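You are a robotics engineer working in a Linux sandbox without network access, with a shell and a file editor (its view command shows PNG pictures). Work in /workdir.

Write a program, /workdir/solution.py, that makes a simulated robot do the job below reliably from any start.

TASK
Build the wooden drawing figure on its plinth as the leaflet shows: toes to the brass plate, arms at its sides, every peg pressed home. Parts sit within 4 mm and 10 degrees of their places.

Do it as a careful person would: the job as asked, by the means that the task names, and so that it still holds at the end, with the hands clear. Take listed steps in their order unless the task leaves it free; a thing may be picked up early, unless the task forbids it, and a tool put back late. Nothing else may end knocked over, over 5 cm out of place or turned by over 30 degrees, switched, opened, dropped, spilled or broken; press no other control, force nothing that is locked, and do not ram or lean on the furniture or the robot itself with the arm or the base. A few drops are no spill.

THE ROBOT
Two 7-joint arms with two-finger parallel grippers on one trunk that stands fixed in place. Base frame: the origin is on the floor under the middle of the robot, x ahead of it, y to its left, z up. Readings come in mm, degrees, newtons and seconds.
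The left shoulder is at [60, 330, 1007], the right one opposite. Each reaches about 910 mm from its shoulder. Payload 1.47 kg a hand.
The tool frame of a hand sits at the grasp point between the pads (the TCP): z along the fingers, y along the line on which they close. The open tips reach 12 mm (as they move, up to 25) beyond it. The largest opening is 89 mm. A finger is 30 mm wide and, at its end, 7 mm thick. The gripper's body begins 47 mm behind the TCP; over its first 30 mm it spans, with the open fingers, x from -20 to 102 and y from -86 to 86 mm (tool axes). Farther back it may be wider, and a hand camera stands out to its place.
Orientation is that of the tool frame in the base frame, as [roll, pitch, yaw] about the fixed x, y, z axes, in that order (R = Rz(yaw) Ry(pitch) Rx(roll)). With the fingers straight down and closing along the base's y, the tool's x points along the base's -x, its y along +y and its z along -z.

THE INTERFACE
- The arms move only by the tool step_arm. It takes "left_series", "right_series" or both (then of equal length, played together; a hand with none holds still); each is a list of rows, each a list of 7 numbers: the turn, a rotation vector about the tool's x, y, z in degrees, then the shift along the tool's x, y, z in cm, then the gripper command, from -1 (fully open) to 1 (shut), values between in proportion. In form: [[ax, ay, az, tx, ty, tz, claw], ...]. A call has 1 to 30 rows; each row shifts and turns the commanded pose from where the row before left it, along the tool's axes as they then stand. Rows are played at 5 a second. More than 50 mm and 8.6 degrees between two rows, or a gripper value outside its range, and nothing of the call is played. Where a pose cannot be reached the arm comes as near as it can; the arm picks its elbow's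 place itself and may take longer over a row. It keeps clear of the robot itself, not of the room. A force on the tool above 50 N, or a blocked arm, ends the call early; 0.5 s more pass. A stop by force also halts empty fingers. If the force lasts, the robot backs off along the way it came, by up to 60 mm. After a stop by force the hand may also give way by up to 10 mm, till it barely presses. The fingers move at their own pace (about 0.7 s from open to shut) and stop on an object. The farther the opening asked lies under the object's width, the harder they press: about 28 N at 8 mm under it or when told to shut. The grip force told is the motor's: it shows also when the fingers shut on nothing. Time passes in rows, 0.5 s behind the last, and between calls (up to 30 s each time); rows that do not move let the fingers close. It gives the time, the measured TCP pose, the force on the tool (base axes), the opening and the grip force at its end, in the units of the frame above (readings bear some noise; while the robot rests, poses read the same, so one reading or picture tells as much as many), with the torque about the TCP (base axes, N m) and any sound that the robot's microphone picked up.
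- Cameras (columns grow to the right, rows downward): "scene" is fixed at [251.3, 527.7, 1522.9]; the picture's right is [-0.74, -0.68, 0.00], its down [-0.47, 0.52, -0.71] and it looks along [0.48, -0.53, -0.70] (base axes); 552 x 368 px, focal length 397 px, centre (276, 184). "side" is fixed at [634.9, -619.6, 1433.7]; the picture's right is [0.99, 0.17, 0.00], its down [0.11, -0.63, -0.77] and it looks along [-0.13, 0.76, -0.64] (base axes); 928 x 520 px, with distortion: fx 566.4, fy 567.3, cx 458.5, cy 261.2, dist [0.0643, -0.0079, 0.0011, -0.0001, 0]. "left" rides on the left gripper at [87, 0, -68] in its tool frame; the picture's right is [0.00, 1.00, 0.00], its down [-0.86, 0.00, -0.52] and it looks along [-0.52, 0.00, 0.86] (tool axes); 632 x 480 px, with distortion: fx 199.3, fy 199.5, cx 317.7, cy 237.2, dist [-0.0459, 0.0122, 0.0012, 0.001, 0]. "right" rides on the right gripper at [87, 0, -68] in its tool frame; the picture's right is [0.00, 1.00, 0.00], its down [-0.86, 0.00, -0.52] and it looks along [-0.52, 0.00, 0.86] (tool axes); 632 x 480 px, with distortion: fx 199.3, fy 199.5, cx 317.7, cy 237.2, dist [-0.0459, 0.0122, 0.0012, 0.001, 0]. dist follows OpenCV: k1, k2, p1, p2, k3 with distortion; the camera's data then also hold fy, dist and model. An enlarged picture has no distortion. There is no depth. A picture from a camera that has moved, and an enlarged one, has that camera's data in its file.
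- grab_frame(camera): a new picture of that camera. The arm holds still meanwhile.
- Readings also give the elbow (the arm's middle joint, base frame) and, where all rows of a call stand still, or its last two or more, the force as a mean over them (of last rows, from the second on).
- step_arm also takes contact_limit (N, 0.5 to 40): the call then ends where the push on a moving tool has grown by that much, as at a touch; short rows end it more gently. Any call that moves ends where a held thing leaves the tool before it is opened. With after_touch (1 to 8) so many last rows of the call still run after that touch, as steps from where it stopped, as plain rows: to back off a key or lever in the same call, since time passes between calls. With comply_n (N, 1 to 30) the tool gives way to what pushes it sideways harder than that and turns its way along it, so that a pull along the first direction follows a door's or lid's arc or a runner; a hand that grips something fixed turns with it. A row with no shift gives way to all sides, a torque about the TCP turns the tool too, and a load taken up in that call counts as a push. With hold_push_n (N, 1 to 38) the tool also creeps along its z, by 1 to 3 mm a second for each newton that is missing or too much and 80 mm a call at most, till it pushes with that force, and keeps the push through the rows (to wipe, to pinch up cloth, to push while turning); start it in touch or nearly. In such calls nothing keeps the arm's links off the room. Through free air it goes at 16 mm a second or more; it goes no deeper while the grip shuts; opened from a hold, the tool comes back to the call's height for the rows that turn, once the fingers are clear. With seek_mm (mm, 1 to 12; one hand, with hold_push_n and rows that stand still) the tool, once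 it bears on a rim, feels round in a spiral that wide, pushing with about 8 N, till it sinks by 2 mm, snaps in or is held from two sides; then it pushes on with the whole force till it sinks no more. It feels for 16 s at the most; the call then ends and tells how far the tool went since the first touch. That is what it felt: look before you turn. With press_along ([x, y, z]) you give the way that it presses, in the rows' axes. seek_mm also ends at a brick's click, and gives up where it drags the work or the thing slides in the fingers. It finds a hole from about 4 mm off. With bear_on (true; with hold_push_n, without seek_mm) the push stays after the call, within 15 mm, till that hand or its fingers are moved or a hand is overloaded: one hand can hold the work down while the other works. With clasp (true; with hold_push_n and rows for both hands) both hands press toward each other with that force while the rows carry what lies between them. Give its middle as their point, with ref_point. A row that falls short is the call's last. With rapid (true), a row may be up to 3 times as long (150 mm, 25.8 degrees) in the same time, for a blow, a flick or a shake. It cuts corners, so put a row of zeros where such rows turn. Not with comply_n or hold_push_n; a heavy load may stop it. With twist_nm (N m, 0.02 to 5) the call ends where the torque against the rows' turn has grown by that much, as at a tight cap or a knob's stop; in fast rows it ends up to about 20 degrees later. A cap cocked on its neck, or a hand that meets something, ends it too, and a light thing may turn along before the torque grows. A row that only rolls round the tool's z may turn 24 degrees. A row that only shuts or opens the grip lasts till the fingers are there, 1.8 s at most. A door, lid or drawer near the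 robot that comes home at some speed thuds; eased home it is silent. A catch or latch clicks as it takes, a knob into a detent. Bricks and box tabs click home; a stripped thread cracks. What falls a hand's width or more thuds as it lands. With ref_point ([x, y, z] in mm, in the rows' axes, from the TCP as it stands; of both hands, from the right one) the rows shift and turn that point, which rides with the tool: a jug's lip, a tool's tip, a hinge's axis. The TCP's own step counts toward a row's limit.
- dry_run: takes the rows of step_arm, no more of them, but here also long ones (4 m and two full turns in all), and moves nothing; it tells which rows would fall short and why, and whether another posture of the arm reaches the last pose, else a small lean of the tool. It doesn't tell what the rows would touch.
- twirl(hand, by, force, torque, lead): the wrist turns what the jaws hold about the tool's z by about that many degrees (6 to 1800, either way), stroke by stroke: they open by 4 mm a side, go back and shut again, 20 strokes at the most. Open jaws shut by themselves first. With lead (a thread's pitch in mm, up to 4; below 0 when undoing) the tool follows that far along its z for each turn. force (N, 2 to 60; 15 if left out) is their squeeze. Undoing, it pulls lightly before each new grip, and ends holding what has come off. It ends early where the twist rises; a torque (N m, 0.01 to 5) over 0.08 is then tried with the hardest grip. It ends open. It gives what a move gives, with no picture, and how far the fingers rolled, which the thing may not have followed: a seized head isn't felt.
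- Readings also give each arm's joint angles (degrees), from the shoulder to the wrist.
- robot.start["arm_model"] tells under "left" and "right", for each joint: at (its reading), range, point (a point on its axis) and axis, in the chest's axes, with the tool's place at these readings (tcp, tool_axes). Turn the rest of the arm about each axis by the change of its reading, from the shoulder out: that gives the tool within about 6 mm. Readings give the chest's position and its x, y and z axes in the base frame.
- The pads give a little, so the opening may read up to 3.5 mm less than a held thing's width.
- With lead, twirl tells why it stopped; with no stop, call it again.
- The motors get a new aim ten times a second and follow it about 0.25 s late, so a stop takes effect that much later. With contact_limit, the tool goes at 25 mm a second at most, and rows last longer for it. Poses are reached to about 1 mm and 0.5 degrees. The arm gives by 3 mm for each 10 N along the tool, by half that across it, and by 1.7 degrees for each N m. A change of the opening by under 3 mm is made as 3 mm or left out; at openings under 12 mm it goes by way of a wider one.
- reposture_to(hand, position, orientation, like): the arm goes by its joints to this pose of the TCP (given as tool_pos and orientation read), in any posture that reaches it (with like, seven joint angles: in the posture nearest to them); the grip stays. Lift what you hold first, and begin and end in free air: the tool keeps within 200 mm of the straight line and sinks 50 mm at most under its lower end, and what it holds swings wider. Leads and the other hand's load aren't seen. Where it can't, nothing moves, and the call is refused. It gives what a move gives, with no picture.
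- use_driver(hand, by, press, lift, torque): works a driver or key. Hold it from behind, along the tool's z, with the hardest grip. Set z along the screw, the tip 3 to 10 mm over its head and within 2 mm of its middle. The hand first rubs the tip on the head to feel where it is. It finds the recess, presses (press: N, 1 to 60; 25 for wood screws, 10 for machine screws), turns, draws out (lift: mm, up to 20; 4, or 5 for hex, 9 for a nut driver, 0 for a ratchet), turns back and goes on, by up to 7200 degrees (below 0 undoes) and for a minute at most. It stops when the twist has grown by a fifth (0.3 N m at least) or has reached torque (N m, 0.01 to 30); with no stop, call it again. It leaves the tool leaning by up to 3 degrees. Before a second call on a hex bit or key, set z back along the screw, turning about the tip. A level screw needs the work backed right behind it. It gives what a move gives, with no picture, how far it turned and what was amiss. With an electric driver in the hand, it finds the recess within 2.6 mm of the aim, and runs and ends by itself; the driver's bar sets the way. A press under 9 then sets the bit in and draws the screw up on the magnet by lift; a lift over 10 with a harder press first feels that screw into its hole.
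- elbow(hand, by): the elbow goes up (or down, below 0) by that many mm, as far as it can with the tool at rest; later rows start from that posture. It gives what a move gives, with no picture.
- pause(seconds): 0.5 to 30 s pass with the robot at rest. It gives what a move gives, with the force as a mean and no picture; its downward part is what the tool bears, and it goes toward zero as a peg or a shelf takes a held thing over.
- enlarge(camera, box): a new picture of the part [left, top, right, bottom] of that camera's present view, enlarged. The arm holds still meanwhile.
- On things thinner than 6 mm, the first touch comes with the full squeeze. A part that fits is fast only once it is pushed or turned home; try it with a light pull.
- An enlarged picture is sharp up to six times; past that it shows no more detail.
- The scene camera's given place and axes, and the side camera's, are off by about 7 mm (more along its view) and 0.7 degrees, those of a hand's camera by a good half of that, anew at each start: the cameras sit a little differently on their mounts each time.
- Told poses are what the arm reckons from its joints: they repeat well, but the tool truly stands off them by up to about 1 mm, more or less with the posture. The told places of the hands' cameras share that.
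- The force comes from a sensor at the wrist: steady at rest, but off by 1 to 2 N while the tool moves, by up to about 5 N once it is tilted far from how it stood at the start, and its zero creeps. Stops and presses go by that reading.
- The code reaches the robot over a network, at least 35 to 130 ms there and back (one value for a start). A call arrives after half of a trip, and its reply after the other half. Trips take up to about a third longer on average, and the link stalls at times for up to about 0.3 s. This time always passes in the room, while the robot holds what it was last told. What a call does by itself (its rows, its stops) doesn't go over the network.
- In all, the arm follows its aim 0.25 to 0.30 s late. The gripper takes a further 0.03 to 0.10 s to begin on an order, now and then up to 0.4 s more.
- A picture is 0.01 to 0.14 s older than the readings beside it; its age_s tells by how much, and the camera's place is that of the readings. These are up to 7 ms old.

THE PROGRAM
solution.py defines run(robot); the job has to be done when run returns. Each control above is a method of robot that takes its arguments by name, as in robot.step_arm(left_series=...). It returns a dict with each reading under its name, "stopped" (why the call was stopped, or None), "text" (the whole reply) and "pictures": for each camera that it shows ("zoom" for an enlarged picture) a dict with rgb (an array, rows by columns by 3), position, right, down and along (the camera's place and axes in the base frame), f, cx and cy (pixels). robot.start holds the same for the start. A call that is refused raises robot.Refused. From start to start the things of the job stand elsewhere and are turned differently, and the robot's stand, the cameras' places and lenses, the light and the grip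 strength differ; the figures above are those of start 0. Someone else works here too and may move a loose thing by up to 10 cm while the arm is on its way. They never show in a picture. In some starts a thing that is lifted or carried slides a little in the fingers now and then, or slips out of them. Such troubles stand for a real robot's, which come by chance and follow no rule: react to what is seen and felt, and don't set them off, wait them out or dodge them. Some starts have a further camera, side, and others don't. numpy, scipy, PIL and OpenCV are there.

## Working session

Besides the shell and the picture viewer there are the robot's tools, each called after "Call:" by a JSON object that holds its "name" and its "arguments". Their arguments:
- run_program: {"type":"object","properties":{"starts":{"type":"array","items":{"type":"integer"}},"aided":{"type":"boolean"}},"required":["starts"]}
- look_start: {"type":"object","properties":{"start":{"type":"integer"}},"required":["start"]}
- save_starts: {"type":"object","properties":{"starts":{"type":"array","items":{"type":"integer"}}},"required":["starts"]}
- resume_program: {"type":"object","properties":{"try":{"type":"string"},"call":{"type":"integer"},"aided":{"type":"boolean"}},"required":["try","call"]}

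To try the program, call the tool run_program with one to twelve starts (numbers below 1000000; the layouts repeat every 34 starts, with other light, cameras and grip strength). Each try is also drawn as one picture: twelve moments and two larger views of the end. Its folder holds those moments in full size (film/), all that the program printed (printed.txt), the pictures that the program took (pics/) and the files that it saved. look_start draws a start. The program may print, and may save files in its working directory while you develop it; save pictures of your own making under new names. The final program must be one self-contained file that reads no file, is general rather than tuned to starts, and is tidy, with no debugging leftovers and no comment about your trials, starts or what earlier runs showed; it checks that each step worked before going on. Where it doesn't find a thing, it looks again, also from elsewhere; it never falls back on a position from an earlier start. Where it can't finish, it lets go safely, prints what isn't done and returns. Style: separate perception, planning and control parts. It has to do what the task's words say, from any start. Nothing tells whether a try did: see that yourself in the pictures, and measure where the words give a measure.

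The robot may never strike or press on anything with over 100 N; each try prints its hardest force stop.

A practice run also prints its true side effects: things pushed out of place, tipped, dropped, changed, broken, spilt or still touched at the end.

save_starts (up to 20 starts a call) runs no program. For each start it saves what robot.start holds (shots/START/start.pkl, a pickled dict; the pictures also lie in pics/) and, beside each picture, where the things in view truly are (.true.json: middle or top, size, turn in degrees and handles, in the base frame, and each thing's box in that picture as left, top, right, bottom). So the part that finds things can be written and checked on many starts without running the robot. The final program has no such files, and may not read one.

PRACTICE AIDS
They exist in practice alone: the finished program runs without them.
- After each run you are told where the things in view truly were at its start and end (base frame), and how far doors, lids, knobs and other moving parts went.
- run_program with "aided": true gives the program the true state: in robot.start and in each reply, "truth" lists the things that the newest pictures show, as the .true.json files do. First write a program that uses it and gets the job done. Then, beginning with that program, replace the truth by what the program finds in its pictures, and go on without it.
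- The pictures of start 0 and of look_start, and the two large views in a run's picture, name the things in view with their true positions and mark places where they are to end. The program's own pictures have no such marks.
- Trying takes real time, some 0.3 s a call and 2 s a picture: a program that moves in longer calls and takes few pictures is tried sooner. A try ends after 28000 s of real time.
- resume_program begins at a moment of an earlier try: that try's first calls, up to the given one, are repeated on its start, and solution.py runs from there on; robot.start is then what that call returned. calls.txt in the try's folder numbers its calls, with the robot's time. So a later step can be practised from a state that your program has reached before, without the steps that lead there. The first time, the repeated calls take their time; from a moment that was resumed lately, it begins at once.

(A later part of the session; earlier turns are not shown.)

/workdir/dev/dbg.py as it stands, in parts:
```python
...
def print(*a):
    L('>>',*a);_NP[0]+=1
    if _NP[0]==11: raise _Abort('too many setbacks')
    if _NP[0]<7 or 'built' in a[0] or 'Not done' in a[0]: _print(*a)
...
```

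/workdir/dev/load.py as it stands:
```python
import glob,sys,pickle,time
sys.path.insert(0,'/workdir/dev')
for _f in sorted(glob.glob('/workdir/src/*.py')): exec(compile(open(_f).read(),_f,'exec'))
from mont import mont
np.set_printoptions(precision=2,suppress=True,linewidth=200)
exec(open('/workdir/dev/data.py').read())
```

```bash
cd /workdir; cat src/00_head.py src/20_kit.py src/80_hand.py; ls dev; ls runs | tail -40 | tr '\n' ' '
```

```text
"""Builds the wooden drawing figure on its plinth.

The file has four parts:
  models      shapes of the kit, of the grippers and of the arms
  perception  finds and measures things by matching their outlines in the hand cameras' pictures
  planning    chooses grips, arm postures, viewpoints and free paths
  control     moves the arms, presses the pegs home and runs the job step by step

Lengths are in mm, angles in degrees, forces in N. A pose is a 4 x 4 matrix in the base frame.
"""
import bisect
import copy
import functools
import itertools
from dataclasses import dataclass, field

import cv2
import numpy as np
from scipy.spatial import ConvexHull
from scipy.spatial.transform import Rotation

X, Y, Z = np.eye(3)
SIDES = ("left", "right")
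TABLE = 740.0
DOWN = np.diag([1.0, -1, -1])  # the tool with its fingers down and its camera away from the robot


def unit(v):
    return v / (np.linalg.norm(v, axis=-1, keepdims=True) + 1e-12)


def pose(rotation=None, position=None):
    result = np.eye(4)
    if rotation is not None:
        result[:3, :3] = rotation
    if position is not None:
        result[:3, 3] = position
    return result


def from_rotvec(vector):
    return cv2.Rodrigues(np.asarray(vector, float))[0]


def to_rotvec(rotation):
    return Rotation.from_matrix(rotation).as_rotvec()


def turn(axis, degrees):
    return from_rotvec(unit(np.asarray(axis, float)) * np.radians(degrees))


def turn_onto(a, b):
    """The smallest rotation that takes direction a to direction b."""
    axis = np.cross(a, b)
    if np.linalg.norm(axis) < 1e-9:
        axis = np.cross(a, X if abs(a[0]) < 0.9 else Y)
    return turn(axis, angle_between(a, b))


def angle_between(a, b):
    return np.degrees(np.arccos(np.clip(np.sum(unit(a) * unit(b), axis=-1), -1, 1)))


def bearing(degrees, elevation=0.0):
    a, e = np.radians(degrees), np.radians(elevation)
    return np.array([np.cos(a) * np.cos(e), np.sin(a) * np.cos(e), np.sin(e)])


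def heading(frame):
    return np.degrees(np.arctan2(frame[1, 0], frame[0, 0]))


def lean(frame):
    return angle_between(frame[:3, 2], Z)


def place(frame, points):
    return np.asarray(points, float) @ frame[:3, :3].T + frame[:3, 3]


def inverse(frame):
    return pose(frame[:3, :3].T, -frame[:3, :3].T @ frame[:3, 3])


def shifted(frame, shift):
    return pose(frame[:3, :3], frame[:3, 3] + shift)


def swung(frame, centre, degrees):
    """A pose after a turn about the upright through a point."""
    return pose(turn(Z, degrees), centre) @ shifted(frame, -centre)


def apart(a, b):
    """Distance and angle between two poses."""
    return np.linalg.norm(a[:3, 3] - b[:3, 3]), np.degrees(np.linalg.norm(to_rotvec(a[:3, :3].T @ b[:3, :3])))


def other(side):
    return SIDES[1 - SIDES.index(side)]


# The parts have their origin where the peg leaves the wood, and z upward as they stand in the figure.
def peg(at=(0, 0)):
    return turned([(-PEG, 1.8), (1.15 - PEG, 3.0), (0, 3.0)], at, (True, False))


def hole(z, at=(0, 0), chamfer=0.9):
    return oval(3.15, 3.15, 16), at, z - chamfer


def sphere(radius, middle, bottom=None, top=None):
    limits = [np.arcsin((z - middle) / radius) if z is not None else end for z, end in ((bottom, -1.45), (top, 1.45))]
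    return [(middle + radius * np.sin(a), radius * np.cos(a)) for a in np.linspace(*limits, 9)]


def limb(name, levels, ball_radius, ball_middle, height):
    return Shape(name, [turned(levels, ends=(True, False)),
                        turned(sphere(ball_radius, ball_middle, levels[-1][0], height), ends=(False, True)), peg()],
                 [hole(height)], symmetry=0)


def flattened(levels, ratio):
    return turned([(z, radius, radius * ratio) for z, radius in levels])


TOE = np.array([(4.6, -30.4), (6.6, -27.7), (9.0, -16.8), (7.4, -4.5)])
FOOT = Shape("foot", [
    turned([(0, 7.2), (2, 8.6), (9, 8.15), (11.1, 6.2)], ends=(True, False)),
    turned(sphere(8.05, 16.9, 11.1, 22), ends=(False, True)),
    rounded(np.concatenate([TOE, TOE[::-1] * [-1, 1]]), 0.4, 8.65, 0.8), peg()], [hole(22)])
SHIN = limb("shin", [(0, 5.3), (1.3, 6.3), (36.9, 9.8), (47, 9.1), (50.5, 6.9)], 9.55, 56.9, 64)
THIGH = limb("thigh", [(0, 7.05), (2.3, 9.3), (39.2, 13.1), (48, 12.3), (50.6, 8.9)], 11.55, 58, 66)
PELVIS = Shape("pelvis", [flattened([(0, 23), (2.9, 27.8), (14, 27.3), (30.3, 21.6), (34, 18.4)], 0.635),
                          peg((16, 0)), peg((-16, 0))], [hole(34)], symmetry=2)
WAIST = Shape("waist ball", [turned(sphere(14.05, 10, 0, 20)), peg()], [hole(20)], symmetry=0)
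CHEST = Shape("chest", [flattened([(0, 15.2), (3, 18.6), (42, 27.6), (51, 27.3), (54, 25.1)], 0.607)],
              [hole(54), hole(54, (18, 0)), hole(54, (-18, 0))], symmetry=2)
NECK = Shape("neck", [turned([(0, 6.05), (2, 7.5), (12, 7.0), (15, 6.4)]), peg()], [hole(15)], symmetry=0)
HEAD = Shape("head", [turned([(0, 6), (5, 10), (10, 12), (15, 13.2), (22, 14), (28, 13), (33, 9.5), (36, 5), (37.3, 0.5)]),
                      peg()], symmetry=0)
SHOULDER = (20, 0)  # where an arm's ball and limb lie, beside its peg
ARM = Shape("arm", [
    turned(sphere(9.8, 1.2), SHOULDER),
    rounded(rectangle(11.9, 6.7) + (5.3, 0), 0, 8.3, 2.2),
    turned([(-59.7, 6.1), (-23.4, 8.2), (-6, 6.7)], SHOULDER, (False, False)),
    turned([(-108, 4.7), (-76.6, 7.0), (-59.7, 6.6)], SHOULDER, (False, False)),
    turned([(-135, 2.2, 4.2), (-121.6, 3.9, 7.7), (-108, 2.0, 4.8)], SHOULDER, (True, False)), peg()])

# The plinth, the boards and the leaflet have their origin on the table. The brass plate lies toward -y.
PLINTH_TOP, BOARD_TOP, RACK_TOP, RACK = 18.0, 17.0, 163.0, (0, 66.2)
LEG_PLACES = [(FOOT, 40, -48.5), (FOOT, -40, -48.5), (SHIN, -40, 0), (SHIN, 40, 55), (THIGH, -40, 55), (THIGH, 40, 0)]
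TRUNK_PLACES = [(WAIST, -55, -58), (NECK, 0, -58), (HEAD, 55, -58), (PELVIS, -40, 0), (CHEST, 45, 0)]
PLINTH = Shape("plinth", [rounded(rectangle(60.2, 50.2), 1, PLINTH_TOP, 1), block(61.2, 51.1, 0, 3)],
               [hole(PLINTH_TOP, (16, 0), 0.6), hole(PLINTH_TOP, (-16, 0), 0.6),
                (rectangle(22.4, 5.7), (0, -42.7), PLINTH_TOP + 0.3)], spacing=2.5)
LEG_BOARD = Shape("leg board", [block(85.1, 85.1, 0, BOARD_TOP - 0.3)], [hole(BOARD_TOP, at, 0.3) for _, *at in LEG_PLACES],
                  spacing=4)
ARM_RACK = Shape("rack", [block(6.8, 7.8, BOARD_TOP, RACK_TOP - 13, RACK), block(26.2, 8.5, RACK_TOP - 13, RACK_TOP, RACK),
                          block(31, 6.7, 76, 84.5, RACK)], spacing=4)
TRUNK_BOARD = Shape("trunk board", LEG_BOARD.pieces + ARM_RACK.pieces,
                    [hole(BOARD_TOP, at, 0.3) for shape, *at in TRUNK_PLACES if shape is not PELVIS], spacing=4)
LEAFLET = Shape("leaflet", [Piece([(0, rectangle(210.5, 96)), (265, rectangle(210.5, 2) + (0, 55))])], spacing=8)
BASES = (PLINTH, LEG_BOARD, TRUNK_BOARD)


def seat(x, y, z, degrees=0):
    return pose(turn(Z, degrees), (x, y, z))


def rolled(frame, degrees):
    """The pose of an arm after a turn about its limb."""
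    return frame @ swung(np.eye(4), np.r_[SHOULDER, 0], degrees)


# Where the parts come, on the two boards.
PACKING = ([(shape, LEG_BOARD, seat(x, y, BOARD_TOP)) for shape, x, y in LEG_PLACES]
           + [(shape, TRUNK_BOARD, seat(x, y, BOARD_TOP)) for shape, x, y in TRUNK_PLACES]
           + [(ARM, TRUNK_BOARD, seat(x, RACK[1], RACK_TOP, degrees)) for x, degrees in ((18, 0), (-18, 180))])


@dataclass(eq=False)
class Step:
    """One place of the figure."""
    name: str
    shape: Shape
    seat: np.ndarray  # the part's pose on the plinth
    bearers: tuple  # the places that it is pressed into


# In the order of the leaflet.
STEPS = [
    Step("left foot", FOOT, seat(16, 0, 18), ("plinth",)),
    Step("right foot", FOOT, seat(-16, 0, 18), ("plinth",)),
    Step("left shin", SHIN, seat(16, 0, 40), ("left foot",)),
    Step("right shin", SHIN, seat(-16, 0, 40), ("right foot",)),
    Step("left thigh", THIGH, seat(16, 0, 104), ("left shin",)),
    Step("right thigh", THIGH, seat(-16, 0, 104), ("right shin",)),
    Step("pelvis", PELVIS, seat(0, 0, 170), ("left thigh", "right thigh")),
    Step("waist ball", WAIST, seat(0, 0, 204), ("pelvis",)),
    Step("chest", CHEST, seat(0, 0, 224), ("waist ball",)),
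    Step("neck", NECK, seat(0, 0, 278), ("chest",)),
    Step("left arm", ARM, seat(18, 0, 278), ("chest",)),
    Step("right arm", ARM, seat(-18, 0, 278, 180), ("chest",)),
    Step("head", HEAD, seat(0, 0, 293), ("neck",))]


# ======================================================================================================================
# CONTROL
# ======================================================================================================================

class Setback(Exception):
    """A step did not go as planned; the job looks again and tries anew."""


class Refusal(Setback):
    """The robot refused a call, and nothing moved."""


class Link:
    """The calls to the robot, with the newest readings and a count of the snaps heard."""

    def __init__(self, robot):
        self.robot = robot
        self.readings = dict(robot.start)
        self.snaps = 0

    def call(self, name, **arguments):
        try:
            reply = getattr(self.robot, name)(**arguments)
        except self.robot.Refused as refused:
            raise Refusal(f"{name} was refused: {refused}") from refused
        self.readings.update(reply)
        self.snaps += sum(line.count("snap") for line in reply["text"].splitlines() if line.startswith("heard"))
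        return reply


class Hand:
    """One arm with its gripper. Rows are relative, so the pose last commanded is kept here."""

    STAGE = np.array([20, 18, 22, 20, 28, 20, 35])  # the most that each joint turns in one call

    def __init__(self, link, side):
        self.link, self.side, self.linkage = link, side, LINKAGES[side]
        self.aim = self.tool
        self.claw = 1 - 2 * min(self.opening / FULL_OPENING, 1)
        self.shape = None  # of the part in the fingers
        self.hold = None  # how it is held

    def _reading(self, name):
        return np.array(self.link.readings[f"{self.side}_{name}"], float)

    @property
    def tool(self):
        roll, pitch, yaw = self._reading("orientation")
        return pose(turn(Z, yaw) @ turn(Y, pitch) @ turn(X, roll), self._reading("tool_pos"))

    @property
    def eye(self):
        return place(self.tool, EYE)

    @property
    def joints(self):
        return self._reading("joint angles")

    @property
    def opening(self):
        return float(self._reading("opening"))

    @property
    def force(self):
        return self._reading("ft_force")

    @property
    def part(self):
        """The part in the fingers, where it is now."""
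        return Thing(self.shape, self.tool @ inverse(self.hold.tool))

    def holds(self, width):
        return width - 5 < self.opening < width + 2.5

    def _play(self, rows, **options):
        """Plays rows, and tells whether all of them were played in full."""
        for first in range(0, len(rows), 30):
            series = [[float(value) for value in (*row, self.claw)] for row in rows[first:first + 30]]
            reply = self.link.call("step_arm", **{f"{self.side}_series": series}, **options)
            if reply["stopped"] or "out of reach" in reply["text"]:
                return False
        return True

    def rest(self, rows=1):
        self._play([np.zeros(6)] * rows)

    def grip(self, opening):
        self.claw = float(np.clip(1 - 2 * opening / FULL_OPENING, -1, 1))
        self.rest()

    def _rows(self, target, step):
        start = self.aim
        spin, shift = to_rotvec(start[:3, :3].T @ target[:3, :3]), target[:3, 3] - start[:3, 3]
        count = int(max(np.linalg.norm(shift) / step, np.degrees(np.linalg.norm(spin)) / 4)) + 1
        return [np.r_[np.degrees(spin), (start[:3, :3] @ from_rotvec(spin * n / count)).T @ shift / 10] / count
                for n in range(count)] + [np.zeros(6)]

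    def glide(self, target, step=25.0, **options):
        """Moves the aim on a straight line, by at most so many mm a row. Gives the reason if the arm was stopped.

        Where a row falls short, the move is taken up again from where the tool stands."""
        for _ in range(3):
            if self._play(self._rows(target, step), **options):
                self.aim = target
                return None
            stopped = self.link.readings["stopped"]
            self.rest(2)
            self.aim = self.tool
            if stopped:
                return stopped
        if apart(self.tool, target)[0] > 6:
            raise Setback(f"the {self.side} hand can't reach so far")
        return None

    def move(self, target, step=25.0, **options):
        """Goes straight to a pose through free air, and checks that it got there."""
        stopped = self.glide(target, step, **options)
        distance, angle = apart(self.tool, target)
        if stopped or distance > 6 or angle > 2.5:
            self.aim = self.tool
            raise Setback(f"the {self.side} hand was held up: {stopped or 'out of reach'}")

    def creep(self, target, limit=4.0, step=4.0):
        """Goes slowly toward a pose, allowing for the way the arm stands off its aim, and stops at a touch."""
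        way = target[:3, 3] - self.tool[:3, 3]
        for goal in [shifted(target, -30 * unit(way))] * bool(np.linalg.norm(way) > 60) + [target]:
            offset = np.clip(self.aim[:3, 3] - self.tool[:3, 3], -3, 3)
            stopped = self.glide(shifted(goal, offset), step, contact_limit=limit)
            if stopped:
                return stopped
        return None

    def press(self, at, unloaded, limit, deepest):
        """Pushes straight down on a point, harder and harder till a snap is heard. Gives the force that it came to.

        The arm gives under the load, so its aim is set ahead by that much and the tool stays over the point."""
        path, snaps, lever = self.tool, self.link.snaps, at - self.tool[:3, 3]
        for _ in range(24):
            force = self.force - unloaded
            if self.link.snaps > snaps or force[2] > limit or self.tool[2, 3] < deepest:
                break
            touching = force[2] > 1.2
            path[:3, 3] = np.r_[path[:2, 3] + 0.15 * force[:2] * touching, self.tool[2, 3] - 1.6 * (not touching)]
            shift, spin = self.linkage.give(self.joints, (force[2] + 3) * touching * Z, self.tool[:3, 3] + lever)
            if self.glide(pose(from_rotvec(-spin) @ path[:3, :3], path[:3, 3] - shift)):
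                break
        path[2, 3] = self.tool[2, 3]
        self.glide(path, 4)
        return force[2]

    def swing(self, joints):
        """Goes to a posture on a straight line in joint space, and tells whether the arm kept to that line.

        The stages are short, so that the robot has no cause to choose another way."""
        start = self.joints
        count = int(np.abs((joints - start) / self.STAGE).max()) + 1
        for stage in np.linspace(start, joints, count + 1)[1:]:
            try:
                self._reposture(stage)
            except Refusal:
                self.move(self.linkage.tool(stage))
            if np.linalg.norm(self.linkage.balls(self.joints) - self.linkage.balls(stage), axis=1).max() > 30:
                return False
        return True

    def _reposture(self, joints):
        target = self.linkage.tool(joints)
        r = target[:3, :3]
        pitch = np.arctan2(-r[2, 0], np.hypot(r[0, 0], r[1, 0]))
        angles = np.degrees([np.arctan2(r[2, 1], r[2, 2]), pitch, np.arctan2(r[1, 0], r[0, 0])])
        stopped = self.link.call("reposture_to", hand=self.side, position=target[:3, 3].tolist(),
                                 orientation=angles.tolist(), like=joints.tolist())["stopped"]
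        self.aim = target
        if stopped or apart(self.tool, target)[0] > 7:
            self.rest(2)
            self.aim = self.tool
            raise Setback(f"the {self.side} arm was held up: {stopped or 'it fell short'}")
base.py
c1.py
c2.py
c3.py
c5.py
c6.py
c7.py
c8.py
c9.py
calib.py
ctl0.py
data.py
dbg.py
e1.py
e10.py
e11.py
e2.py
e3.py
e4.py
e5.py
e6.py
e7.py
e8.py
e9.py
ed.py
fake.py
fitc.py
g1.py
h5.py
kin.py
kin0.py
lg.sh
lib.py
load.py
ly.py
lying.pkl
m1.py
m2.py
m3.py
mk.sh
mont.py
ov.py
p1.py
p2.py
p3.py
p4.py
p5.py
p6.py
p7.py
pp.py
q1.py
r1.py
r2.py
r3.py
r4.py
rect.py
res2.py
s10.py
s11.py
s12.py
s13.py
s14.py
s9.py
sb.sh
scenes.pkl
seq.py
summ.py
t1.py
t2.py
t3.py
t4.py
t5.py
t6.py
truth.py
x1.py
x2.py
x3.py
x4.py
x5.py
x6.py
x7.py
x8.py
047_start1019 047_start1020 047_start1021 047_start1022 047_start1023 047_start1024 048_start2045 048_start2046 048_start2047 048_start2048 048_start2049 048_start2050 048_start2051 048_start2052 048_start2053 048_start2054 048_start2055 048_start2056 049_start2057 049_start2058 049_start2059 049_start2060 049_start2061 049_start2062 049_start2063 049_start2064 049_start2065 049_start2066 049_start2067 049_start2068 050_start2069 050_start2070 050_start2071 050_start2072 050_start2073 050_start2074 050_start2075 050_start2076 050_start2077 050_start2078 
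```

```bash
cd /workdir; cat dev/seq.py; ls runs/048_start2053; head -c 1500 runs/048_start2053/calls.txt; echo; cat runs/048_start2053/printed.txt; echo ---; cat runs/050_start2078/printed.txt
```

```text
import sys,json,glob,os,numpy as np
run,a,b=sys.argv[1],float(sys.argv[2]),float(sys.argv[3])
d='/workdir/runs/'+run
pics=iter(sorted(glob.glob(d+'/pics/*_zoom.json'),key=lambda f:int(os.path.basename(f).split('_')[0])))
out=[]
for l in open(d+'/calls.txt'):
    p=l.split();s='%s:%.0f:%s'%(p[0],float(p[1]),p[3][:4])
    if p[3]=='enlarge':
        f=next(pics);s+=' #%s %s\n'%(os.path.basename(f).split('_')[0],np.round(json.load(open(f))['position']).astype(int))
    if a<float(p[1])<b: out.append(s)
print(' '.join(out))
calls.txt
film
film.png
pics
printed.txt
solution.py
1 2.2 s reposture_to
2 3.7 s reposture_to
3 5.2 s reposture_to
4 6.6 s reposture_to
5 8.0 s reposture_to
6 9.1 s reposture_to
7 10.3 s reposture_to
8 11.2 s step_arm
9 11.2 s enlarge
10 12.7 s reposture_to
11 14.2 s reposture_to
12 15.6 s reposture_to
13 17.1 s reposture_to
14 18.6 s reposture_to
15 20.1 s reposture_to
16 21.0 s step_arm
17 21.1 s enlarge
18 22.2 s reposture_to
19 23.4 s reposture_to
20 25.3 s reposture_to
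21 26.6 s reposture_to
22 27.4 s step_arm
23 27.5 s enlarge
24 28.7 s reposture_to
25 29.9 s reposture_to
26 32.1 s reposture_to
27 33.6 s reposture_to
28 35.1 s reposture_to
29 36.6 s reposture_to
30 37.5 s step_arm
31 37.5 s enlarge
32 38.8 s step_arm
33 38.9 s enlarge
34 41.0 s reposture_to
35 42.3 s reposture_to
36 43.7 s reposture_to
37 45.1 s reposture_to
38 46.6 s reposture_to
39 48.1 s reposture_to
40 49.7 s reposture_to
41 51.3 s reposture_to
42 52.1 s step_arm
43 52.2 s enlarge
44 53.8 s reposture_to
45 55.2 s reposture_to
46 56.7 s reposture_to
47 58.1 s reposture_to
48 59.6 s reposture_to
49 61.1 s reposture_to
50 61.9 s step_arm
51 62.0 s enlarge
52 63.3 s reposture_to
53 64.5 s reposture_to
54 65.9 s reposture_to
55 66.8 s step_arm
56 66.9 s enlarge
57 67.9 s reposture_to
58 69.1 s reposture_to
59 70.5 s reposture_to
60 71.9 s reposture_to
61 73.2 s reposture_to
62 74.7 s reposture_to
63 75.5 s step_arm
64 75.6 s enlarge
65 76.8 s step_arm
66 76.9 s enlarge
67 103.1 s reposture_to
68 104.5 s reposture_to
69 105.8 s reposture_to
70 107.2 s repo
waist ball: the right arm was held up: stopped (right hand): the held thing left the tool; the commanded pose is now the measured one
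waist ball: it was not found
waist ball: it was not found
waist ball: it was not found
waist ball: it was not found
waist ball: it was not found
Not done. waist ball: not pressed into its place; chest: not pressed into its place; neck: not pressed into its place; left arm: not pressed into its place; right arm: not pressed into its place; head: not pressed into its place.
---
pelvis: the right arm was held up: stopped (right hand): the held thing left the tool; the commanded pose is now the measured one
pelvis: it was not found
pelvis: it was not found
pelvis: it was not found
pelvis: it was not found
pelvis: it was not found
Not done. pelvis: not pressed into its place; waist ball: not pressed into its place; chest: not pressed into its place; neck: not pressed into its place; left arm: not pressed into its place; right arm: not pressed into its place; head: not pressed into its place.
```

```bash
cd /workdir; tail -1 runs/048_start2053/calls.txt; tail -1 runs/050_start2078/calls.txt; python3 dev/seq.py 050_start2078 520 700 | cut -c1-400; ls shots | head -50 | tr '\n' ' '
```

```text
2116 2660.2 s reposture_to
2243 2887.6 s reposture_to
391:521:repo 392:523:repo 393:524:repo 394:526:repo 395:527:repo 396:528:repo 397:530:repo 398:531:repo 399:532:repo 400:533:step 401:533:enla #444 [ 457 -288  854]
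 402:535:step 403:536:step 404:538:step 405:539:step 406:540:step 407:541:step 408:542:step 409:543:step 410:544:step 411:546:step 412:547:step 413:548:step 414:548:enla #458 [647 -85 983]
 415:549:enla #459 [ 457 -288  854]
 416:556:step 417:558:repo 418:559:repo 419:560:step 420:560:enla #464 [539  55 870]
 421:561:step 422:564:step 423:566:step 424:567:step 425:569:step 426:569:enla #470 [540  55 872]
 427:574:step 428:575:repo 429:576:repo 430:578:repo 431:580:repo 432:581:repo 433:582:repo 434:584:repo 435:585:repo 436:587:repo 437:588:repo 438:590:repo 439:591:repo 440:592:repo 441:594:repo 442:595:repo 443:597:step 444:597:enla #489 [ 529 -112  995]
 445:597:enla #490 [447  78 891]
 446:598:step 447:598:enla #492 [527 -81 986]
 448:598:enla #493 [447  78 891]
 449:601:step 450:602:step 451:603:step 452:605:step 453:605:enla #499 [528 -59 980]
 454:606:repo 455:608:repo 456:610:repo 457:611:repo 458:612:repo 459:614:repo 460:616:step 461:618:step 462:619:enla #508 [572 -96 954]
 463:619:enla #509 [446 183 920]
 464:620:repo 465:622:repo 466:623:repo 467:624:repo 468:626:repo 469:627:repo 470:629:repo 471:630:repo 472:632:repo 473:633:step 474:633:enla #520 [309 -74 854]
 475:635:step 476:636:step 477:638:step 478:639:step 479:640:step 480:641:step 481:642:step 482:644:step 483:644:step 484:646:step 485:647:step 486:648:step 487:649:step 488:650:step 489:651:step 490:653:step 491:653:enla #538 [309 -74 854]
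 492:653:enla #539 [ 572  -95 1004]
 493:660:step 494:661:repo 495:662:repo 496:664:repo 497:665:repo 498:667:repo 499:668:repo 500:669:repo 501:670:step 502:670:enla #549 [650 169 977]
 503:671:step 504:674:step 505:676:step 506:677:step 507:679:step 508:680:step 509:680:enla #557 [649 169 943]
 510:682:repo 511:683:repo 512:685:repo 513:686:repo 514:688:repo 515:689:repo 516:690:repo 517:692:repo 518:693:repo 519:694:repo 520:695:repo 521:696:repo 522:698:repo 523:699:step 524:699:enla #572 [ 622  -67 1022]

0 1 10 11 12 13 14 15 16 17 18 19 2 20 21 22 23 24 25 26 27 28 29 3 30 31 32 33 4 5 6 7 8 9 
```

View /workdir/runs/050_start2078/film.png

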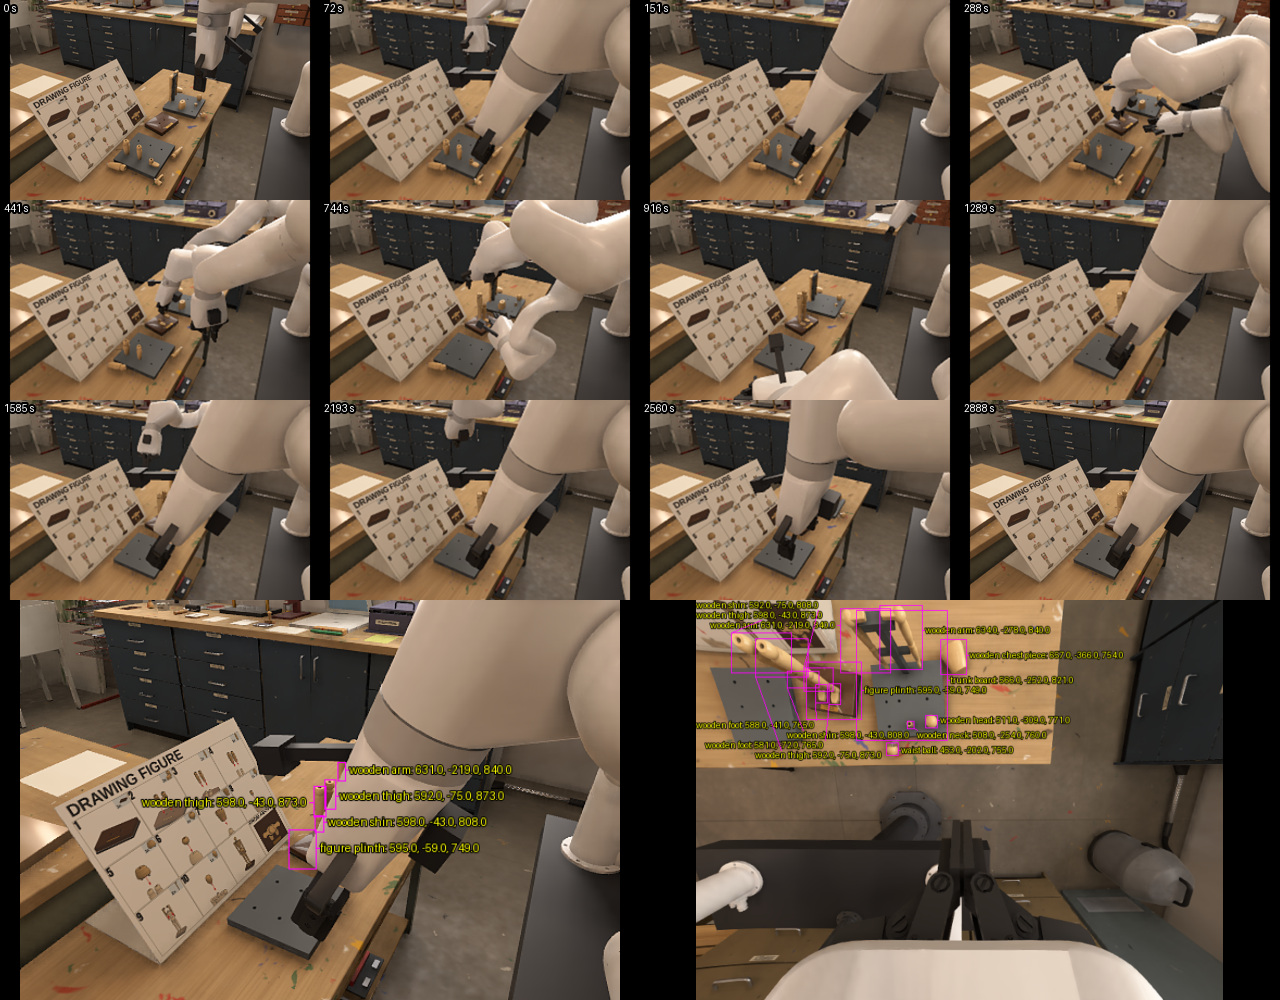

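```bash
cd /workdir; python3 dev/seq.py 050_start2078 790 900 | cut -c1-500; echo; python3 dev/seq.py 048_start2053 790 1050 | cut -c1-500; python3 - <<'E'
import json,glob
for f in glob.glob('shots/0/pics/*scene*.true.json')+glob.glob('shots/0/*.true.json'):
    print(f); print(open(f).read()[:1500])
E
```

```text
590:791:repo 591:793:step 592:793:enla #643 [ 470 -148  832]
 593:793:enla #644 [486 114 840]
 594:794:step 595:794:enla #646 [ 493 -124  825]
 596:795:enla #647 [486 114 840]
 597:797:step 598:798:step 599:799:step 600:801:step 601:801:enla #652 [ 508 -107  823]
 602:802:repo 603:803:repo 604:804:repo 605:806:repo 606:807:repo 607:808:repo 608:810:repo 609:811:repo 610:814:step 611:816:step 612:816:enla #663 [ 599 -190  870]
 613:816:enla #664 [527 213 864]
 614:818:repo 615:819:repo 616:820:repo 617:822:repo 618:823:repo 619:824:repo 620:826:repo 621:827:repo 622:828:step 623:828:enla #675 [438 -75 928]
 624:830:step 625:831:step 626:833:step 627:834:step 628:835:step 629:836:step 630:837:step 631:839:step 632:840:step 633:842:step 634:842:enla #686 [438 -75 928]
 635:844:step 636:847:repo 637:848:repo 638:849:repo 639:852:repo 640:853:repo 641:854:repo 642:856:repo 643:857:repo 644:858:repo 645:859:repo 646:860:step 647:860:enla #699 [ 567 -253 1061]
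 648:861:step 649:868:step 650:870:step 651:872:step 652:874:step 653:875:step 654:877:step 655:878:enla #708 [ 567 -250 1015]
 656:879:repo 657:880:step 658:882:repo 659:884:repo 660:885:repo 661:886:repo 662:888:repo 663:890:repo 664:892:repo 665:894:repo 666:894:step 667:894:enla #720 [ 379   87 1056]
 668:896:repo 669:898:repo 670:899:repo

614:791:step 615:791:enla #667 [ 686  -86 1043]
 616:791:enla #668 [621  98 955]
 617:792:step 618:794:step 619:794:enla #671 [621  98 955]
 620:794:enla #672 [ 686  -87 1098]
 621:797:step 622:798:repo 623:800:repo 624:802:repo 625:803:repo 626:804:step 627:804:enla #679 [ 666   21 1059]
 628:805:step 629:806:step 630:808:step 631:809:step 632:810:step 633:811:step 634:812:step 635:813:step 636:814:step 637:815:step 638:816:step 639:819:step 640:820:step 641:820:enla #693 [621  98 955]
 642:820:enla #694 [ 669   20 1059]
 643:826:step 644:827:repo 645:828:repo 646:829:repo 647:830:repo 648:832:repo 649:833:repo 650:834:repo 651:835:repo 652:836:step 653:836:enla #706 [ 584 -112  891]
 654:837:step 655:840:step 656:841:step 657:842:step 658:844:step 659:844:enla #712 [ 583 -110  884]
 660:845:repo 661:846:step 662:849:step 663:850:repo 664:852:repo 665:853:repo 666:854:repo 667:856:step 668:858:repo 669:859:repo 670:860:repo 671:862:repo 672:863:repo 673:864:repo 674:866:repo 675:867:repo 676:869:repo 677:869:step 678:870:enla #732 [ 376   54 1083]
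 679:871:repo 680:873:repo 681:874:repo 682:876:repo 683:877:repo 684:879:repo 685:880:step 686:880:enla #740 [ 665   57 1086]
 687:881:repo 688:882:repo 689:884:repo 690:884:step 691:884:enla #745 [ 649  303 1076]
 692:886:repo 693:887:repo 694:888:repo 695:890:repo 696:891:repo 697:892:step 698:892:enla #752 [ 409  444 1056]
 699:894:repo 700:895:repo 701:897:repo 702:898:repo 703:899:repo 704:901:repo 705:902:repo 706:905:repo 707:906:step 708:906:enla #762 [ 384  -93 1070]
 709:907:repo 710:908:repo 711:910:repo 712:911:repo 713:913:repo 714:914:repo 715:915:step 716:915:enla #770 [ 693  -81 1069]
 717:916:repo 718:918:repo 719:920:repo 720:921:repo 721:922:step 722:922:enla #777 [ 653 -313 1107]
 723:924:repo 724:925:repo 725:927:repo 726:928:repo 727:929:step 728:929:enla #783 [ 423 -423 1049]
 729:947:repo 730:948:repo 731:950:repo 732:951:repo 733:953:repo 734:954:repo 735:955:repo 736:956:repo 737:958:repo 738:959:repo 739:960:step 740:960:enla #795 [655 172 855]
 741:961:repo 742:962:repo 743:964:repo 744:966:repo 745:966:step 746:966:enla #802 [426 255 855]
 747:968:repo 748:969:repo 749:971:repo 750:972:repo 751:973:step 752:973:enla #808 [832 556 879]
 753:974:repo 754:976:repo 755:977:repo 756:978:step 757:978:enla #813 [798 361 878]
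 758:980:repo 759:982:repo 760:983:repo 761:984:repo 762:985:repo 763:986:step 764:986:enla #820 [652 462 856]
 765:987:repo 766:988:repo 767:990:repo 768:991:repo 769:992:step 770:992:enla #826 [423 544 855]
 771:993:repo 772:994:repo 773:996:repo 774:998:repo 775:999:step 776:999:enla #832 [815 540 891]
 777:1001:repo 778:1002:repo 779:1004:repo 780:1004:step 781:1004:enla #837 [780 344 890]
 782:1006:repo 783:1007:repo 784:1008:repo 785:1009:repo 786:1010:repo 787:1012:repo 788:1012:step 789:1013:enla #845 [865 540 899]
 790:1014:repo 791:1015:repo 792:1016:repo 793:1018:repo 794:1018:step 795:1018:enla #852 [814 372 869]
 796:1020:repo 797:1021:repo 798:1023:repo 799:1024:repo 800:1025:step 801:1025:enla #858 [828 551 861]
 802:1026:repo 803:1028:repo 804:1029:repo 805:1030:repo 806:1031:step 807:1031:enla #864 [828 384 861]
 808:1033:repo 809:1034:repo 810:1036:repo 811:1036:step 812:1036:enla #869 [760 376 905]
 813:1038:repo 814:1039:repo 815:1041:repo 816:1042:repo 817:1043:step 818:1043:enla #875 [572 376 855]
 819:1045:repo 820:1046:repo 821:1048:repo 822:1049:repo
shots/0/pics/000_scene.true.json
{"time_s": 0.0, "things": [{"name": "figure plinth", "centre": [665.0, 15.0, 749.0], "size": [122.0, 102.0, 18.0], "yaw": -86.0, "tilt": 0, "foot_top_z": [740.0, 758.0], "box": [260, 195, 320, 246]}, {"name": "wooden pelvis", "centre": [628.0, -139.0, 770.0], "size": [55.0, 35.0, 42.0], "yaw": -90.0, "tilt": 0, "foot_top_z": [749.0, 791.0], "box": [330, 179, 347, 198]}, {"name": "wooden arm", "centre": [694.0, -149.0, 840.0], "size": [36.0, 19.0, 147.0], "yaw": 90.0, "tilt": 0, "foot_top_z": [767.0, 914.0], "box": [318, 131, 332, 178]}, {"name": "wooden arm", "centre": [695.0, -208.0, 840.0], "size": [36.0, 19.0, 147.0], "yaw": -90.0, "tilt": 0, "foot_top_z": [767.0,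 914.0], "box": [334, 121, 346, 164]}, {"name": "wooden foot", "centre": [556.0, 220.0, 764.0], "size": [18.0, 38.0, 30.0], "yaw": -90.0, "tilt": 0, "foot_top_z": [749.0, 779.0], "box": [258, 286, 274, 304]}, {"name": "wooden shin", "centre": [518.0, 261.0, 749.0], "size": [20.0, 20.0, 72.0], "yaw": 146.0, "tilt": 85, "foot_top_z": [733.0, 764.0], "box": [250, 312, 282, 335]}, {"name": "wooden thigh", "centre": [670.0, 220.0, 786.0], "size": [26.0, 26.0, 74.0], "yaw": -90.0, "tilt": 0, "foot_top_z": [749.0, 823.0], "box": [222, 246, 234, 269]}, {"name": "wooden foot", "centre": [553.0, 82.0, 749.0], "size": [18.0, 38.0, 30.0], "yaw": 21.0, "tilt": 94, "foot_top_z": [737.0, 760.0], "box": [299, 253, 314, 268]}, {"name": "wooden shin", "centre": [670.0, 140.0, 785.0], "size": [20.0, 20.0, 72.0], "yaw": -90.0, "tilt"
```

```bash
cd /workdir; cat > solution.py <<'E'
def run(robot):
    s = robot.start
    for k in ("time", "right_tool_pos", "right_orientation", "right_opening", "stopped", "text"):
        print(k, s.get(k))
E
```

```text
(no output)
```

Call:
{"name": "resume_program", "arguments": {"try": "048_start2053", "call": 666}}

```text
start 2053: the program ran to its end; ended at 854 s after 0 calls; force stops 0; side effects: fig waist on the floor; picture: runs/051_start2053/film.png
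truly, at the start (base frame, mm): figure plinth middle [650.0, -65.0, 749.0], turned 152.0 degrees; wooden pelvis middle [665.0, -210.0, 770.0], turned -90.0 degrees; wooden arm middle [731.0, -220.0, 840.0], turned 90.0 degrees; wooden arm middle [731.0, -280.0, 840.0], turned -90.0 degrees; wooden foot middle [646.0, 245.0, 749.0], turned -42.0 degrees; wooden shin middle [579.0, 226.0, 749.0], turned -130.0 degrees; wooden thigh middle [720.0, 170.0, 786.0], turned -90.0 degrees; wooden foot middle [712.0, 235.0, 749.0], turned 59.0 degrees; wooden shin middle [720.0, 90.0, 785.0], turned -90.0 degrees; wooden thigh middle [665.0, 90.0, 786.0], turned -90.0 degrees; waist ball middle [607.0, -195.0, 763.0], turned -90.0 degrees; wooden chest piece middle [676.0, -305.0, 771.0], turned 60.0 degrees; wooden neck middle [618.0, -351.0, 747.0], turned 177.0 degrees; wooden head middle [607.0, -305.0, 771.0], turned -90.0 degrees
truly, at the end (base frame, mm): figure plinth middle [650.0, -65.0, 749.0], turned 152.0 degrees; wooden pelvis middle [650.0, -65.0, 923.0], turned -27.0 degrees; wooden arm middle [730.0, -220.0, 840.0], turned 90.0 degrees; wooden arm middle [731.0, -279.0, 840.0], turned -90.0 degrees; wooden foot middle [669.0, -63.0, 765.0], turned 153.0 degrees; wooden shin middle [636.0, -57.0, 808.0], turned 137.0 degrees; wooden thigh middle [636.0, -57.0, 873.0], turned -117.0 degrees; wooden foot middle [641.0, -48.0, 765.0], turned 153.0 degrees; wooden shin middle [664.0, -72.0, 808.0], turned -118.0 degrees; wooden thigh middle [664.0, -72.0, 873.0], turned -104.0 degrees; waist ball middle [138.0, -549.0, 14.0], turned 78.0 degrees; wooden chest piece middle [675.0, -305.0, 771.0], turned 60.0 degrees; wooden neck middle [618.0, -351.0, 747.0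], turned 177.0 degrees; wooden head middle [607.0, -305.0, 771.0], turned -90.0 degrees; leg board middle [665.0, 130.0, 748.0], turned -90.0 degrees; trunk board middle [664.0, -250.0, 821.0], turned -90.0 degrees
time 854.4
right_tool_pos [349.6, -379.9, 1099.6]
right_orientation [-179.9, -20.2, -0.1]
right_opening 0.0
stopped None
text time: 854.4
left_tool_pos: [575.1, 12.5, 904.4]
left_orientation: [96.2, -31.6, 18.0]
left_ft_force: [0.0, -0.7, -0.3]
left_moment: [-0.01, -0.01, 0.05]
left_opening: 31.6
left_gripper_force: 0.1
left_joint angles: [19.4, 24.9, -4.7, 124.9, 120.7, 69.3, -94.8]
left_elbow: [221.9, 276.9, 1251.0]
right_tool_pos: [349.6, -379.9, 1099.6]
right_orientation: [-179.9, -20.2, -0.1]
right_ft_force: [0.4, 0.0, -0.5]
right_moment: [0.01, 0.02, -0.02]
right_opening: 0.0
right_gripper_force: 22.3
right_joint angles: [-7.3, -53.3, -3.5, 142.6, 0.7, 70.6, -9.8]
right_elbow: [-141.9, -307.0, 1224.0]
chest position: [-0.1, -0.1, 1007.0]
chest axes: [[1.0, -0.0001, 0.0], [0.0001, 1.0, 0.0], [0.0, 0.0, 1.0]]
```

Call:
{"name": "resume_program", "arguments": {"try": "050_start2078", "call": 656}}

```text
start 2078: the program ran to its end; ended at 879 s after 0 calls; force stops 0; side effects: fig hips on the floor; picture: runs/052_start2078/film.png
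truly, at the start (base frame, mm): figure plinth middle [595.0, -59.0, 749.0], turned -102.0 degrees; wooden pelvis middle [564.0, -212.0, 770.0], turned -87.0 degrees; wooden arm middle [630.0, -219.0, 840.0], turned 93.0 degrees; wooden arm middle [633.0, -278.0, 840.0], turned -87.0 degrees; wooden foot middle [502.0, 174.0, 764.0], turned -89.0 degrees; wooden shin middle [561.0, 175.0, 785.0], turned -89.0 degrees; wooden thigh middle [616.0, 176.0, 786.0], turned -89.0 degrees; wooden foot middle [458.0, 213.0, 749.0], turned 126.0 degrees; wooden shin middle [459.0, 70.0, 749.0], turned -167.0 degrees; wooden thigh middle [620.0, 239.0, 752.0], turned 81.0 degrees; waist ball middle [453.0, -202.0, 755.0], turned -136.0 degrees; wooden chest piece middle [657.0, -366.0, 754.0], turned 115.0 degrees; wooden neck middle [508.0, -254.0, 760.0], turned -87.0 degrees; wooden head middle [510.0, -309.0, 771.0], turned -87.0 degrees; trunk board middle [566.0, -252.0, 821.0], turned -87.0 degrees; leg board middle [562.0, 135.0, 748.0], turned -89.0 degrees
truly, at the end (base frame, mm): figure plinth middle [595.0, -59.0, 749.0], turned -102.0 degrees; wooden pelvis middle [429.0, 118.0, 765.0], turned -36.0 degrees; wooden arm middle [631.0, -219.0, 840.0], turned 93.0 degrees; wooden arm middle [634.0, -278.0, 840.0], turned -87.0 degrees; wooden foot middle [588.0, -41.0, 765.0], turned -101.0 degrees; wooden shin middle [598.0, -43.0, 808.0], turned -118.0 degrees; wooden thigh middle [598.0, -43.0, 873.0], turned -117.0 degrees; wooden foot middle [581.0, -72.0, 765.0], turned -101.0 degrees; wooden shin middle [592.0, -75.0, 808.0], turned 33.0 degrees; wooden thigh middle [592.0, -75.0, 873.0], turned 106.0 degrees; waist ball middle [453.0, -202.0, 755.0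], turned -136.0 degrees; wooden chest piece middle [657.0, -366.0, 754.0], turned 115.0 degrees; wooden neck middle [508.0, -254.0, 760.0], turned -87.0 degrees; wooden head middle [511.0, -309.0, 771.0], turned -88.0 degrees; trunk board middle [566.0, -252.0, 821.0], turned -87.0 degrees; leg board middle [562.0, 135.0, 748.0], turned -89.0 degrees
time 879.0
right_tool_pos [524.5, -225.6, 1008.9]
right_orientation [-178.8, -29.4, -87.5]
right_opening 0.0
stopped stopped (right hand): the held thing left the tool; the commanded pose is now the measured one
text time: 879.0
left_tool_pos: [350.4, 379.3, 1100.3]
left_orientation: [-179.8, -19.8, 0.0]
left_ft_force: [0.7, -0.1, 0.0]
left_moment: [0.03, 0.12, 0.06]
left_opening: 83.2
left_gripper_force: 0.1
left_joint angles: [-8.4, -52.7, -2.5, 142.1, 1.3, 71.0, -10.4]
left_elbow: [-140.0, 302.9, 1226.0]
right_tool_pos: [524.5, -225.6, 1008.9]
right_orientation: [-178.8, -29.4, -87.5]
right_ft_force: [-0.2, -0.4, -1.1]
right_moment: [-0.02, -0.03, 0.03]
right_opening: 0.0
right_gripper_force: 22.8
right_joint angles: [11.5, 6.9, 15.2, 104.3, -29.2, 82.2, 121.4]
right_elbow: [141.0, -300.2, 1292.1]
chest position: [-0.2, 0.0, 1007.2]
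chest axes: [[1.0, -0.0001, 0.0001], [0.0001, 1.0, 0.0], [-0.0001, 0.0, 1.0]]
heard: thud, thud
stopped (right hand): the held thing left the tool; the commanded pose is now the measured one
```

```bash
cd /workdir; cat src/*.py > solution.py; cmp solution.py final/v2.py && echo restored
```

```text
restored
```

```bash
cd /workdir; cat dev/q1.py; python3 dev/q1.py | tail -40; grep -n "def fit_seated" -A22 src/*.py; grep -n "def fit_held" -A25 src/*.py; grep -n "def askew" -A10 src/*.py; grep -n "swings" src/*.py
```

```text
exec(open('/workdir/dev/load.py').read())
import pickle,glob,re,os
NAME={'foot':'wooden foot','arm':'wooden arm','chest':'wooden chest piece'}
for d in sorted(glob.glob('/workdir/runs/04[0-7]_start*')):
    if not os.path.exists(d+'/dump.pkl'): continue
    D=pickle.load(open(d+'/dump.pkl','rb'));V={v['n']:v for v in D['views']}
    L=[l for l in open(d+'/log.txt') if 'STATE' not in l];out=[];known={}
    for i,l in enumerate(L):
        m=re.match(r'\s*\d+ seated (foot|arm|chest) ([\d.]+) \[.*?\] \[(.*?)\] v \[(.*)\]',l)
        if not m: continue
        sq=not any('check' in x and 'recheck' not in x for x in L[i+1:i+2])
        if not sq: continue
        ns=[int(x) for x in m[4].split(',') if x]
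        T={}
        for n in range(ns[-1]+1):
            for t in (V[n]['truth'] or []):
                if t['name']=='figure plinth': pl=t
        c=[t for n in ns for t in (V[n]['truth'] or []) if t['name']==NAME[m[1]]]
        if not c: continue
        tools=V[ns[0]]['tools']
        t=min(c,key=lambda t:min(np.linalg.norm(np.array(t['centre'])+(60*Z if m[1]=='arm' else 0)-place(x,18*Z)) for x in tools.values()))
        per=360 if m[1]=='foot' else 180
        true=(t['yaw']-pl['yaw']+per/2)%per-per/2
        meas=float(m[3].split()[2])
        if abs(meas)>2.9 or abs(true)>2.9: out.append('%s v%s s%.2f meas %.1f true %.0f'%(m[1],ns,float(m[2]),meas,true))
        globals().setdefault('ALL',[]).append((m[1],meas,true))
    if out: print(os.path.basename(d),' | '.join(out))
for k in NAME:
    A=np.array([(m,t) for n,m,t in ALL if n==k]);print(k,len(A),'rms true',A[:,1].std().round(1),'rms err',(A[:,0]-A[:,1]).std().round(1))
040_start114 arm v[180, 181] s0.76 meas 4.7 true 1 | arm v[182, 183] s0.79 meas 1.6 true -4 | arm v[202, 203] s0.74 meas 4.1 true 0 | arm v[204, 205] s0.73 meas 0.8 true -4
040_start93 arm v[122, 123] s0.65 meas 2.8 true 4
041_start147 foot v[54, 55] s0.72 meas -4.1 true 0 | foot v[56, 57] s0.78 meas 3.4 true 4
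041_start148 arm v[202, 203] s0.73 meas 3.3 true -3 | arm v[204, 205] s0.72 meas -1.1 true -6
foot 74 rms true 0.7 rms err 0.8
arm 74 rms true 1.4 rms err 1.7
chest 35 rms true 0.8 rms err 0.7
src/46_scene.py:78:def fit_seated(part, views, others, landmarks):
src/46_scene.py-79-    """Refits a part of the figure, which may have swung round on its peg, and gives its agreement."""
src/46_scene.py-80-    covers, trials = [thing for thing in others if thing is not part], []
src/46_scene.py-81-    for swing in (0, -14, 14, -28, 28) if part.shape.swings else (0,):
src/46_scene.py-82-        spin, copies = seat(0, 0, 0, swing), [copy.copy(view) for view in views]
src/46_scene.py-83-        trial = Thing(part.shape, part.pose @ spin, part.base, part.seat @ spin)
src/46_scene.py-84-        settle([trial], copies, covers, loose_views=copies, landmarks=landmarks)
src/46_scene.py-85-        trials.append((agreement(trial, copies, covers, 0.6), trial.pose))
src/46_scene.py-86-    score, part.pose = max(trials, key=lambda trial: trial[0] + 0.04 * (trial is trials[0]))
src/46_scene.py-87-    return score
src/46_scene.py-88-
src/46_scene.py-89-
src/46_scene.py-90-def fit_mount(tie, view):
src/46_scene.py-91-    """Fits a camera's mount to a view of the hand's own fingers."""
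src/46_scene.py-92-    trials = []
src/46_scene.py-93-    for shift in itertools.product(np.linspace(-5, 5, 5), repeat=2):
src/46_scene.py-94-        tie.thing.pose, view.mount.correction = tie.expected, pose(None, (*shift, 0))
src/46_scene.py-95-        Adjustment([], [], fingers=[(tie, view)]).run((1.5, 1.5, 1.5, 1, 0.8))
src/46_scene.py-96-        trials.append((agreement(tie.thing, [view], [], 0.3), tie.thing.pose, view.mount.correction))
src/46_scene.py-97-    _, tie.thing.pose, view.mount.correction = max(trials, key=lambda trial: trial[0])
src/46_scene.py-98-
src/46_scene.py-99-
src/46_scene.py-100-def align(view, landmarks, others):
src/46_scene.py:35:def fit_held(part, tool, views, others, landmarks=()):
src/46_scene.py-36-    """Refits a part in the fingers, where it may have slid, and gives its agreement in the view that shows it worst.
src/46_scene.py-37-
src/46_scene.py-38-    That is None where all the views show too little of it. The first view sets the frame.
src/46_scene.py-39-    One view alone hardly tells how far off the part is, so that stays as expected."""
src/46_scene.py-40-    sight, corrections = unit(part.middle - place(tool, EYE)), [view.correction for view in views]
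src/46_scene.py-41-    axes = np.stack([np.cross(tool[:3, 1], sight), tool[:3, 1], sight], 1)
src/46_scene.py-42-
src/46_scene.py-43-    def fit(frame, slide, reaches):
src/46_scene.py-44-        for view, correction in zip(views, corrections):
src/46_scene.py-45-            view.correction = correction
src/46_scene.py-46-        trial = Thing(part.shape, frame)
src/46_scene.py-47-        play = slide * np.array([1, 0.3, 1 if len(views) > 1 else 0.15, 1, 2, 1])
src/46_scene.py-48-        tie = Tie(trial, frame.copy(), play, axes=frame[:3, :3].T @ axes)
src/46_scene.py-49-        Adjustment([trial], views, others, [tie], views[1:], landmarks).run(reaches, 100)
src/46_scene.py-50-        score = np.mean([agreement(trial, [view], others, 0.8) for view in views])
src/46_scene.py-51-        return score, trial.pose, [view.correction for view in views]
src/46_scene.py-52-
src/46_scene.py-53-    found = [fit(part.pose, 2, (4, 3, 2, 1.5, 1, 0.8))]
src/46_scene.py-54-    if found[0][0] < 0.65 and any(len(trace) > 20 for trace in traces([part], views, others)):
src/46_scene.py-55-        pinch = tool @ pose(None, 16 * Z)
src/46_scene.py-56-        shifts = [0 * Z, -6 * Z] + [6 * Z, 6 * sight, -6 * sight] * (len(views) > 1)
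src/46_scene.py-57-        for angle, shift in [(angle, 0 * Z) for angle in (-14, 14, -28, 28)] + [(0, shift) for shift in shifts]:
src/46_scene.py-58-            moved = shifted(pinch @ pose(turn(Y, angle)) @ inverse(pinch) @ part.pose, shift)
src/46_scene.py-59-            found.append(fit(moved, 5, (6, 5, 4, 3, 2, 1.5, 1, 0.8, 0.8)))
src/46_scene.py-60-    best = max(found, key=lambda trial: trial[0] + 0.07 * (trial is found[0]))
src/46_scene.py:140:    def askew(self, step, part):
src/46_scene.py-141-        """The angle by which a part in the place of a step has to be turned about its peg."""
src/46_scene.py-142-        angles = [heading(self.target(step) @ inverse(frame)) for frame in likenesses(step.shape, part.pose, part.pose)]
src/46_scene.py-143-        return min(angles, key=abs) if step.shape.swings else 0.0
src/46_scene.py-144-
src/46_scene.py-145-    def missing(self):
src/46_scene.py-146-        """The kinds of the parts that are neither built in nor seen, the largest first."""
src/46_scene.py-147-        shapes = [step.shape for step in STEPS]
src/46_scene.py-148-        for shape in [thing.shape for thing in self.things()] + self.held:
src/46_scene.py-149-            if shape in shapes:
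src/46_scene.py-150-                shapes.remove(shape)
src/10_shapes.py:109:        self.swings = symmetry > 0 and len(self.pegs) < 2  # whether it can stand askew in its place
src/46_scene.py:13:    swing = 10 if thing.shape.swings or thing.shape.symmetry and thing.base.shape is not PLINTH else 0.5
src/46_scene.py:81:    for swing in (0, -14, 14, -28, 28) if part.shape.swings else (0,):
src/46_scene.py:143:        return min(angles, key=abs) if step.shape.swings else 0.0
src/46_scene.py:240:        for swing in (0, -25, 25, -50, 50) if shape.swings else (0,):
src/90_job.py:329:            hand.press(peg, unloaded, 6.5 if step.shape.swings else 12, seated[2, 3] + 4)
src/90_job.py:334:        if step.shape.swings and link.snaps == snaps:
```

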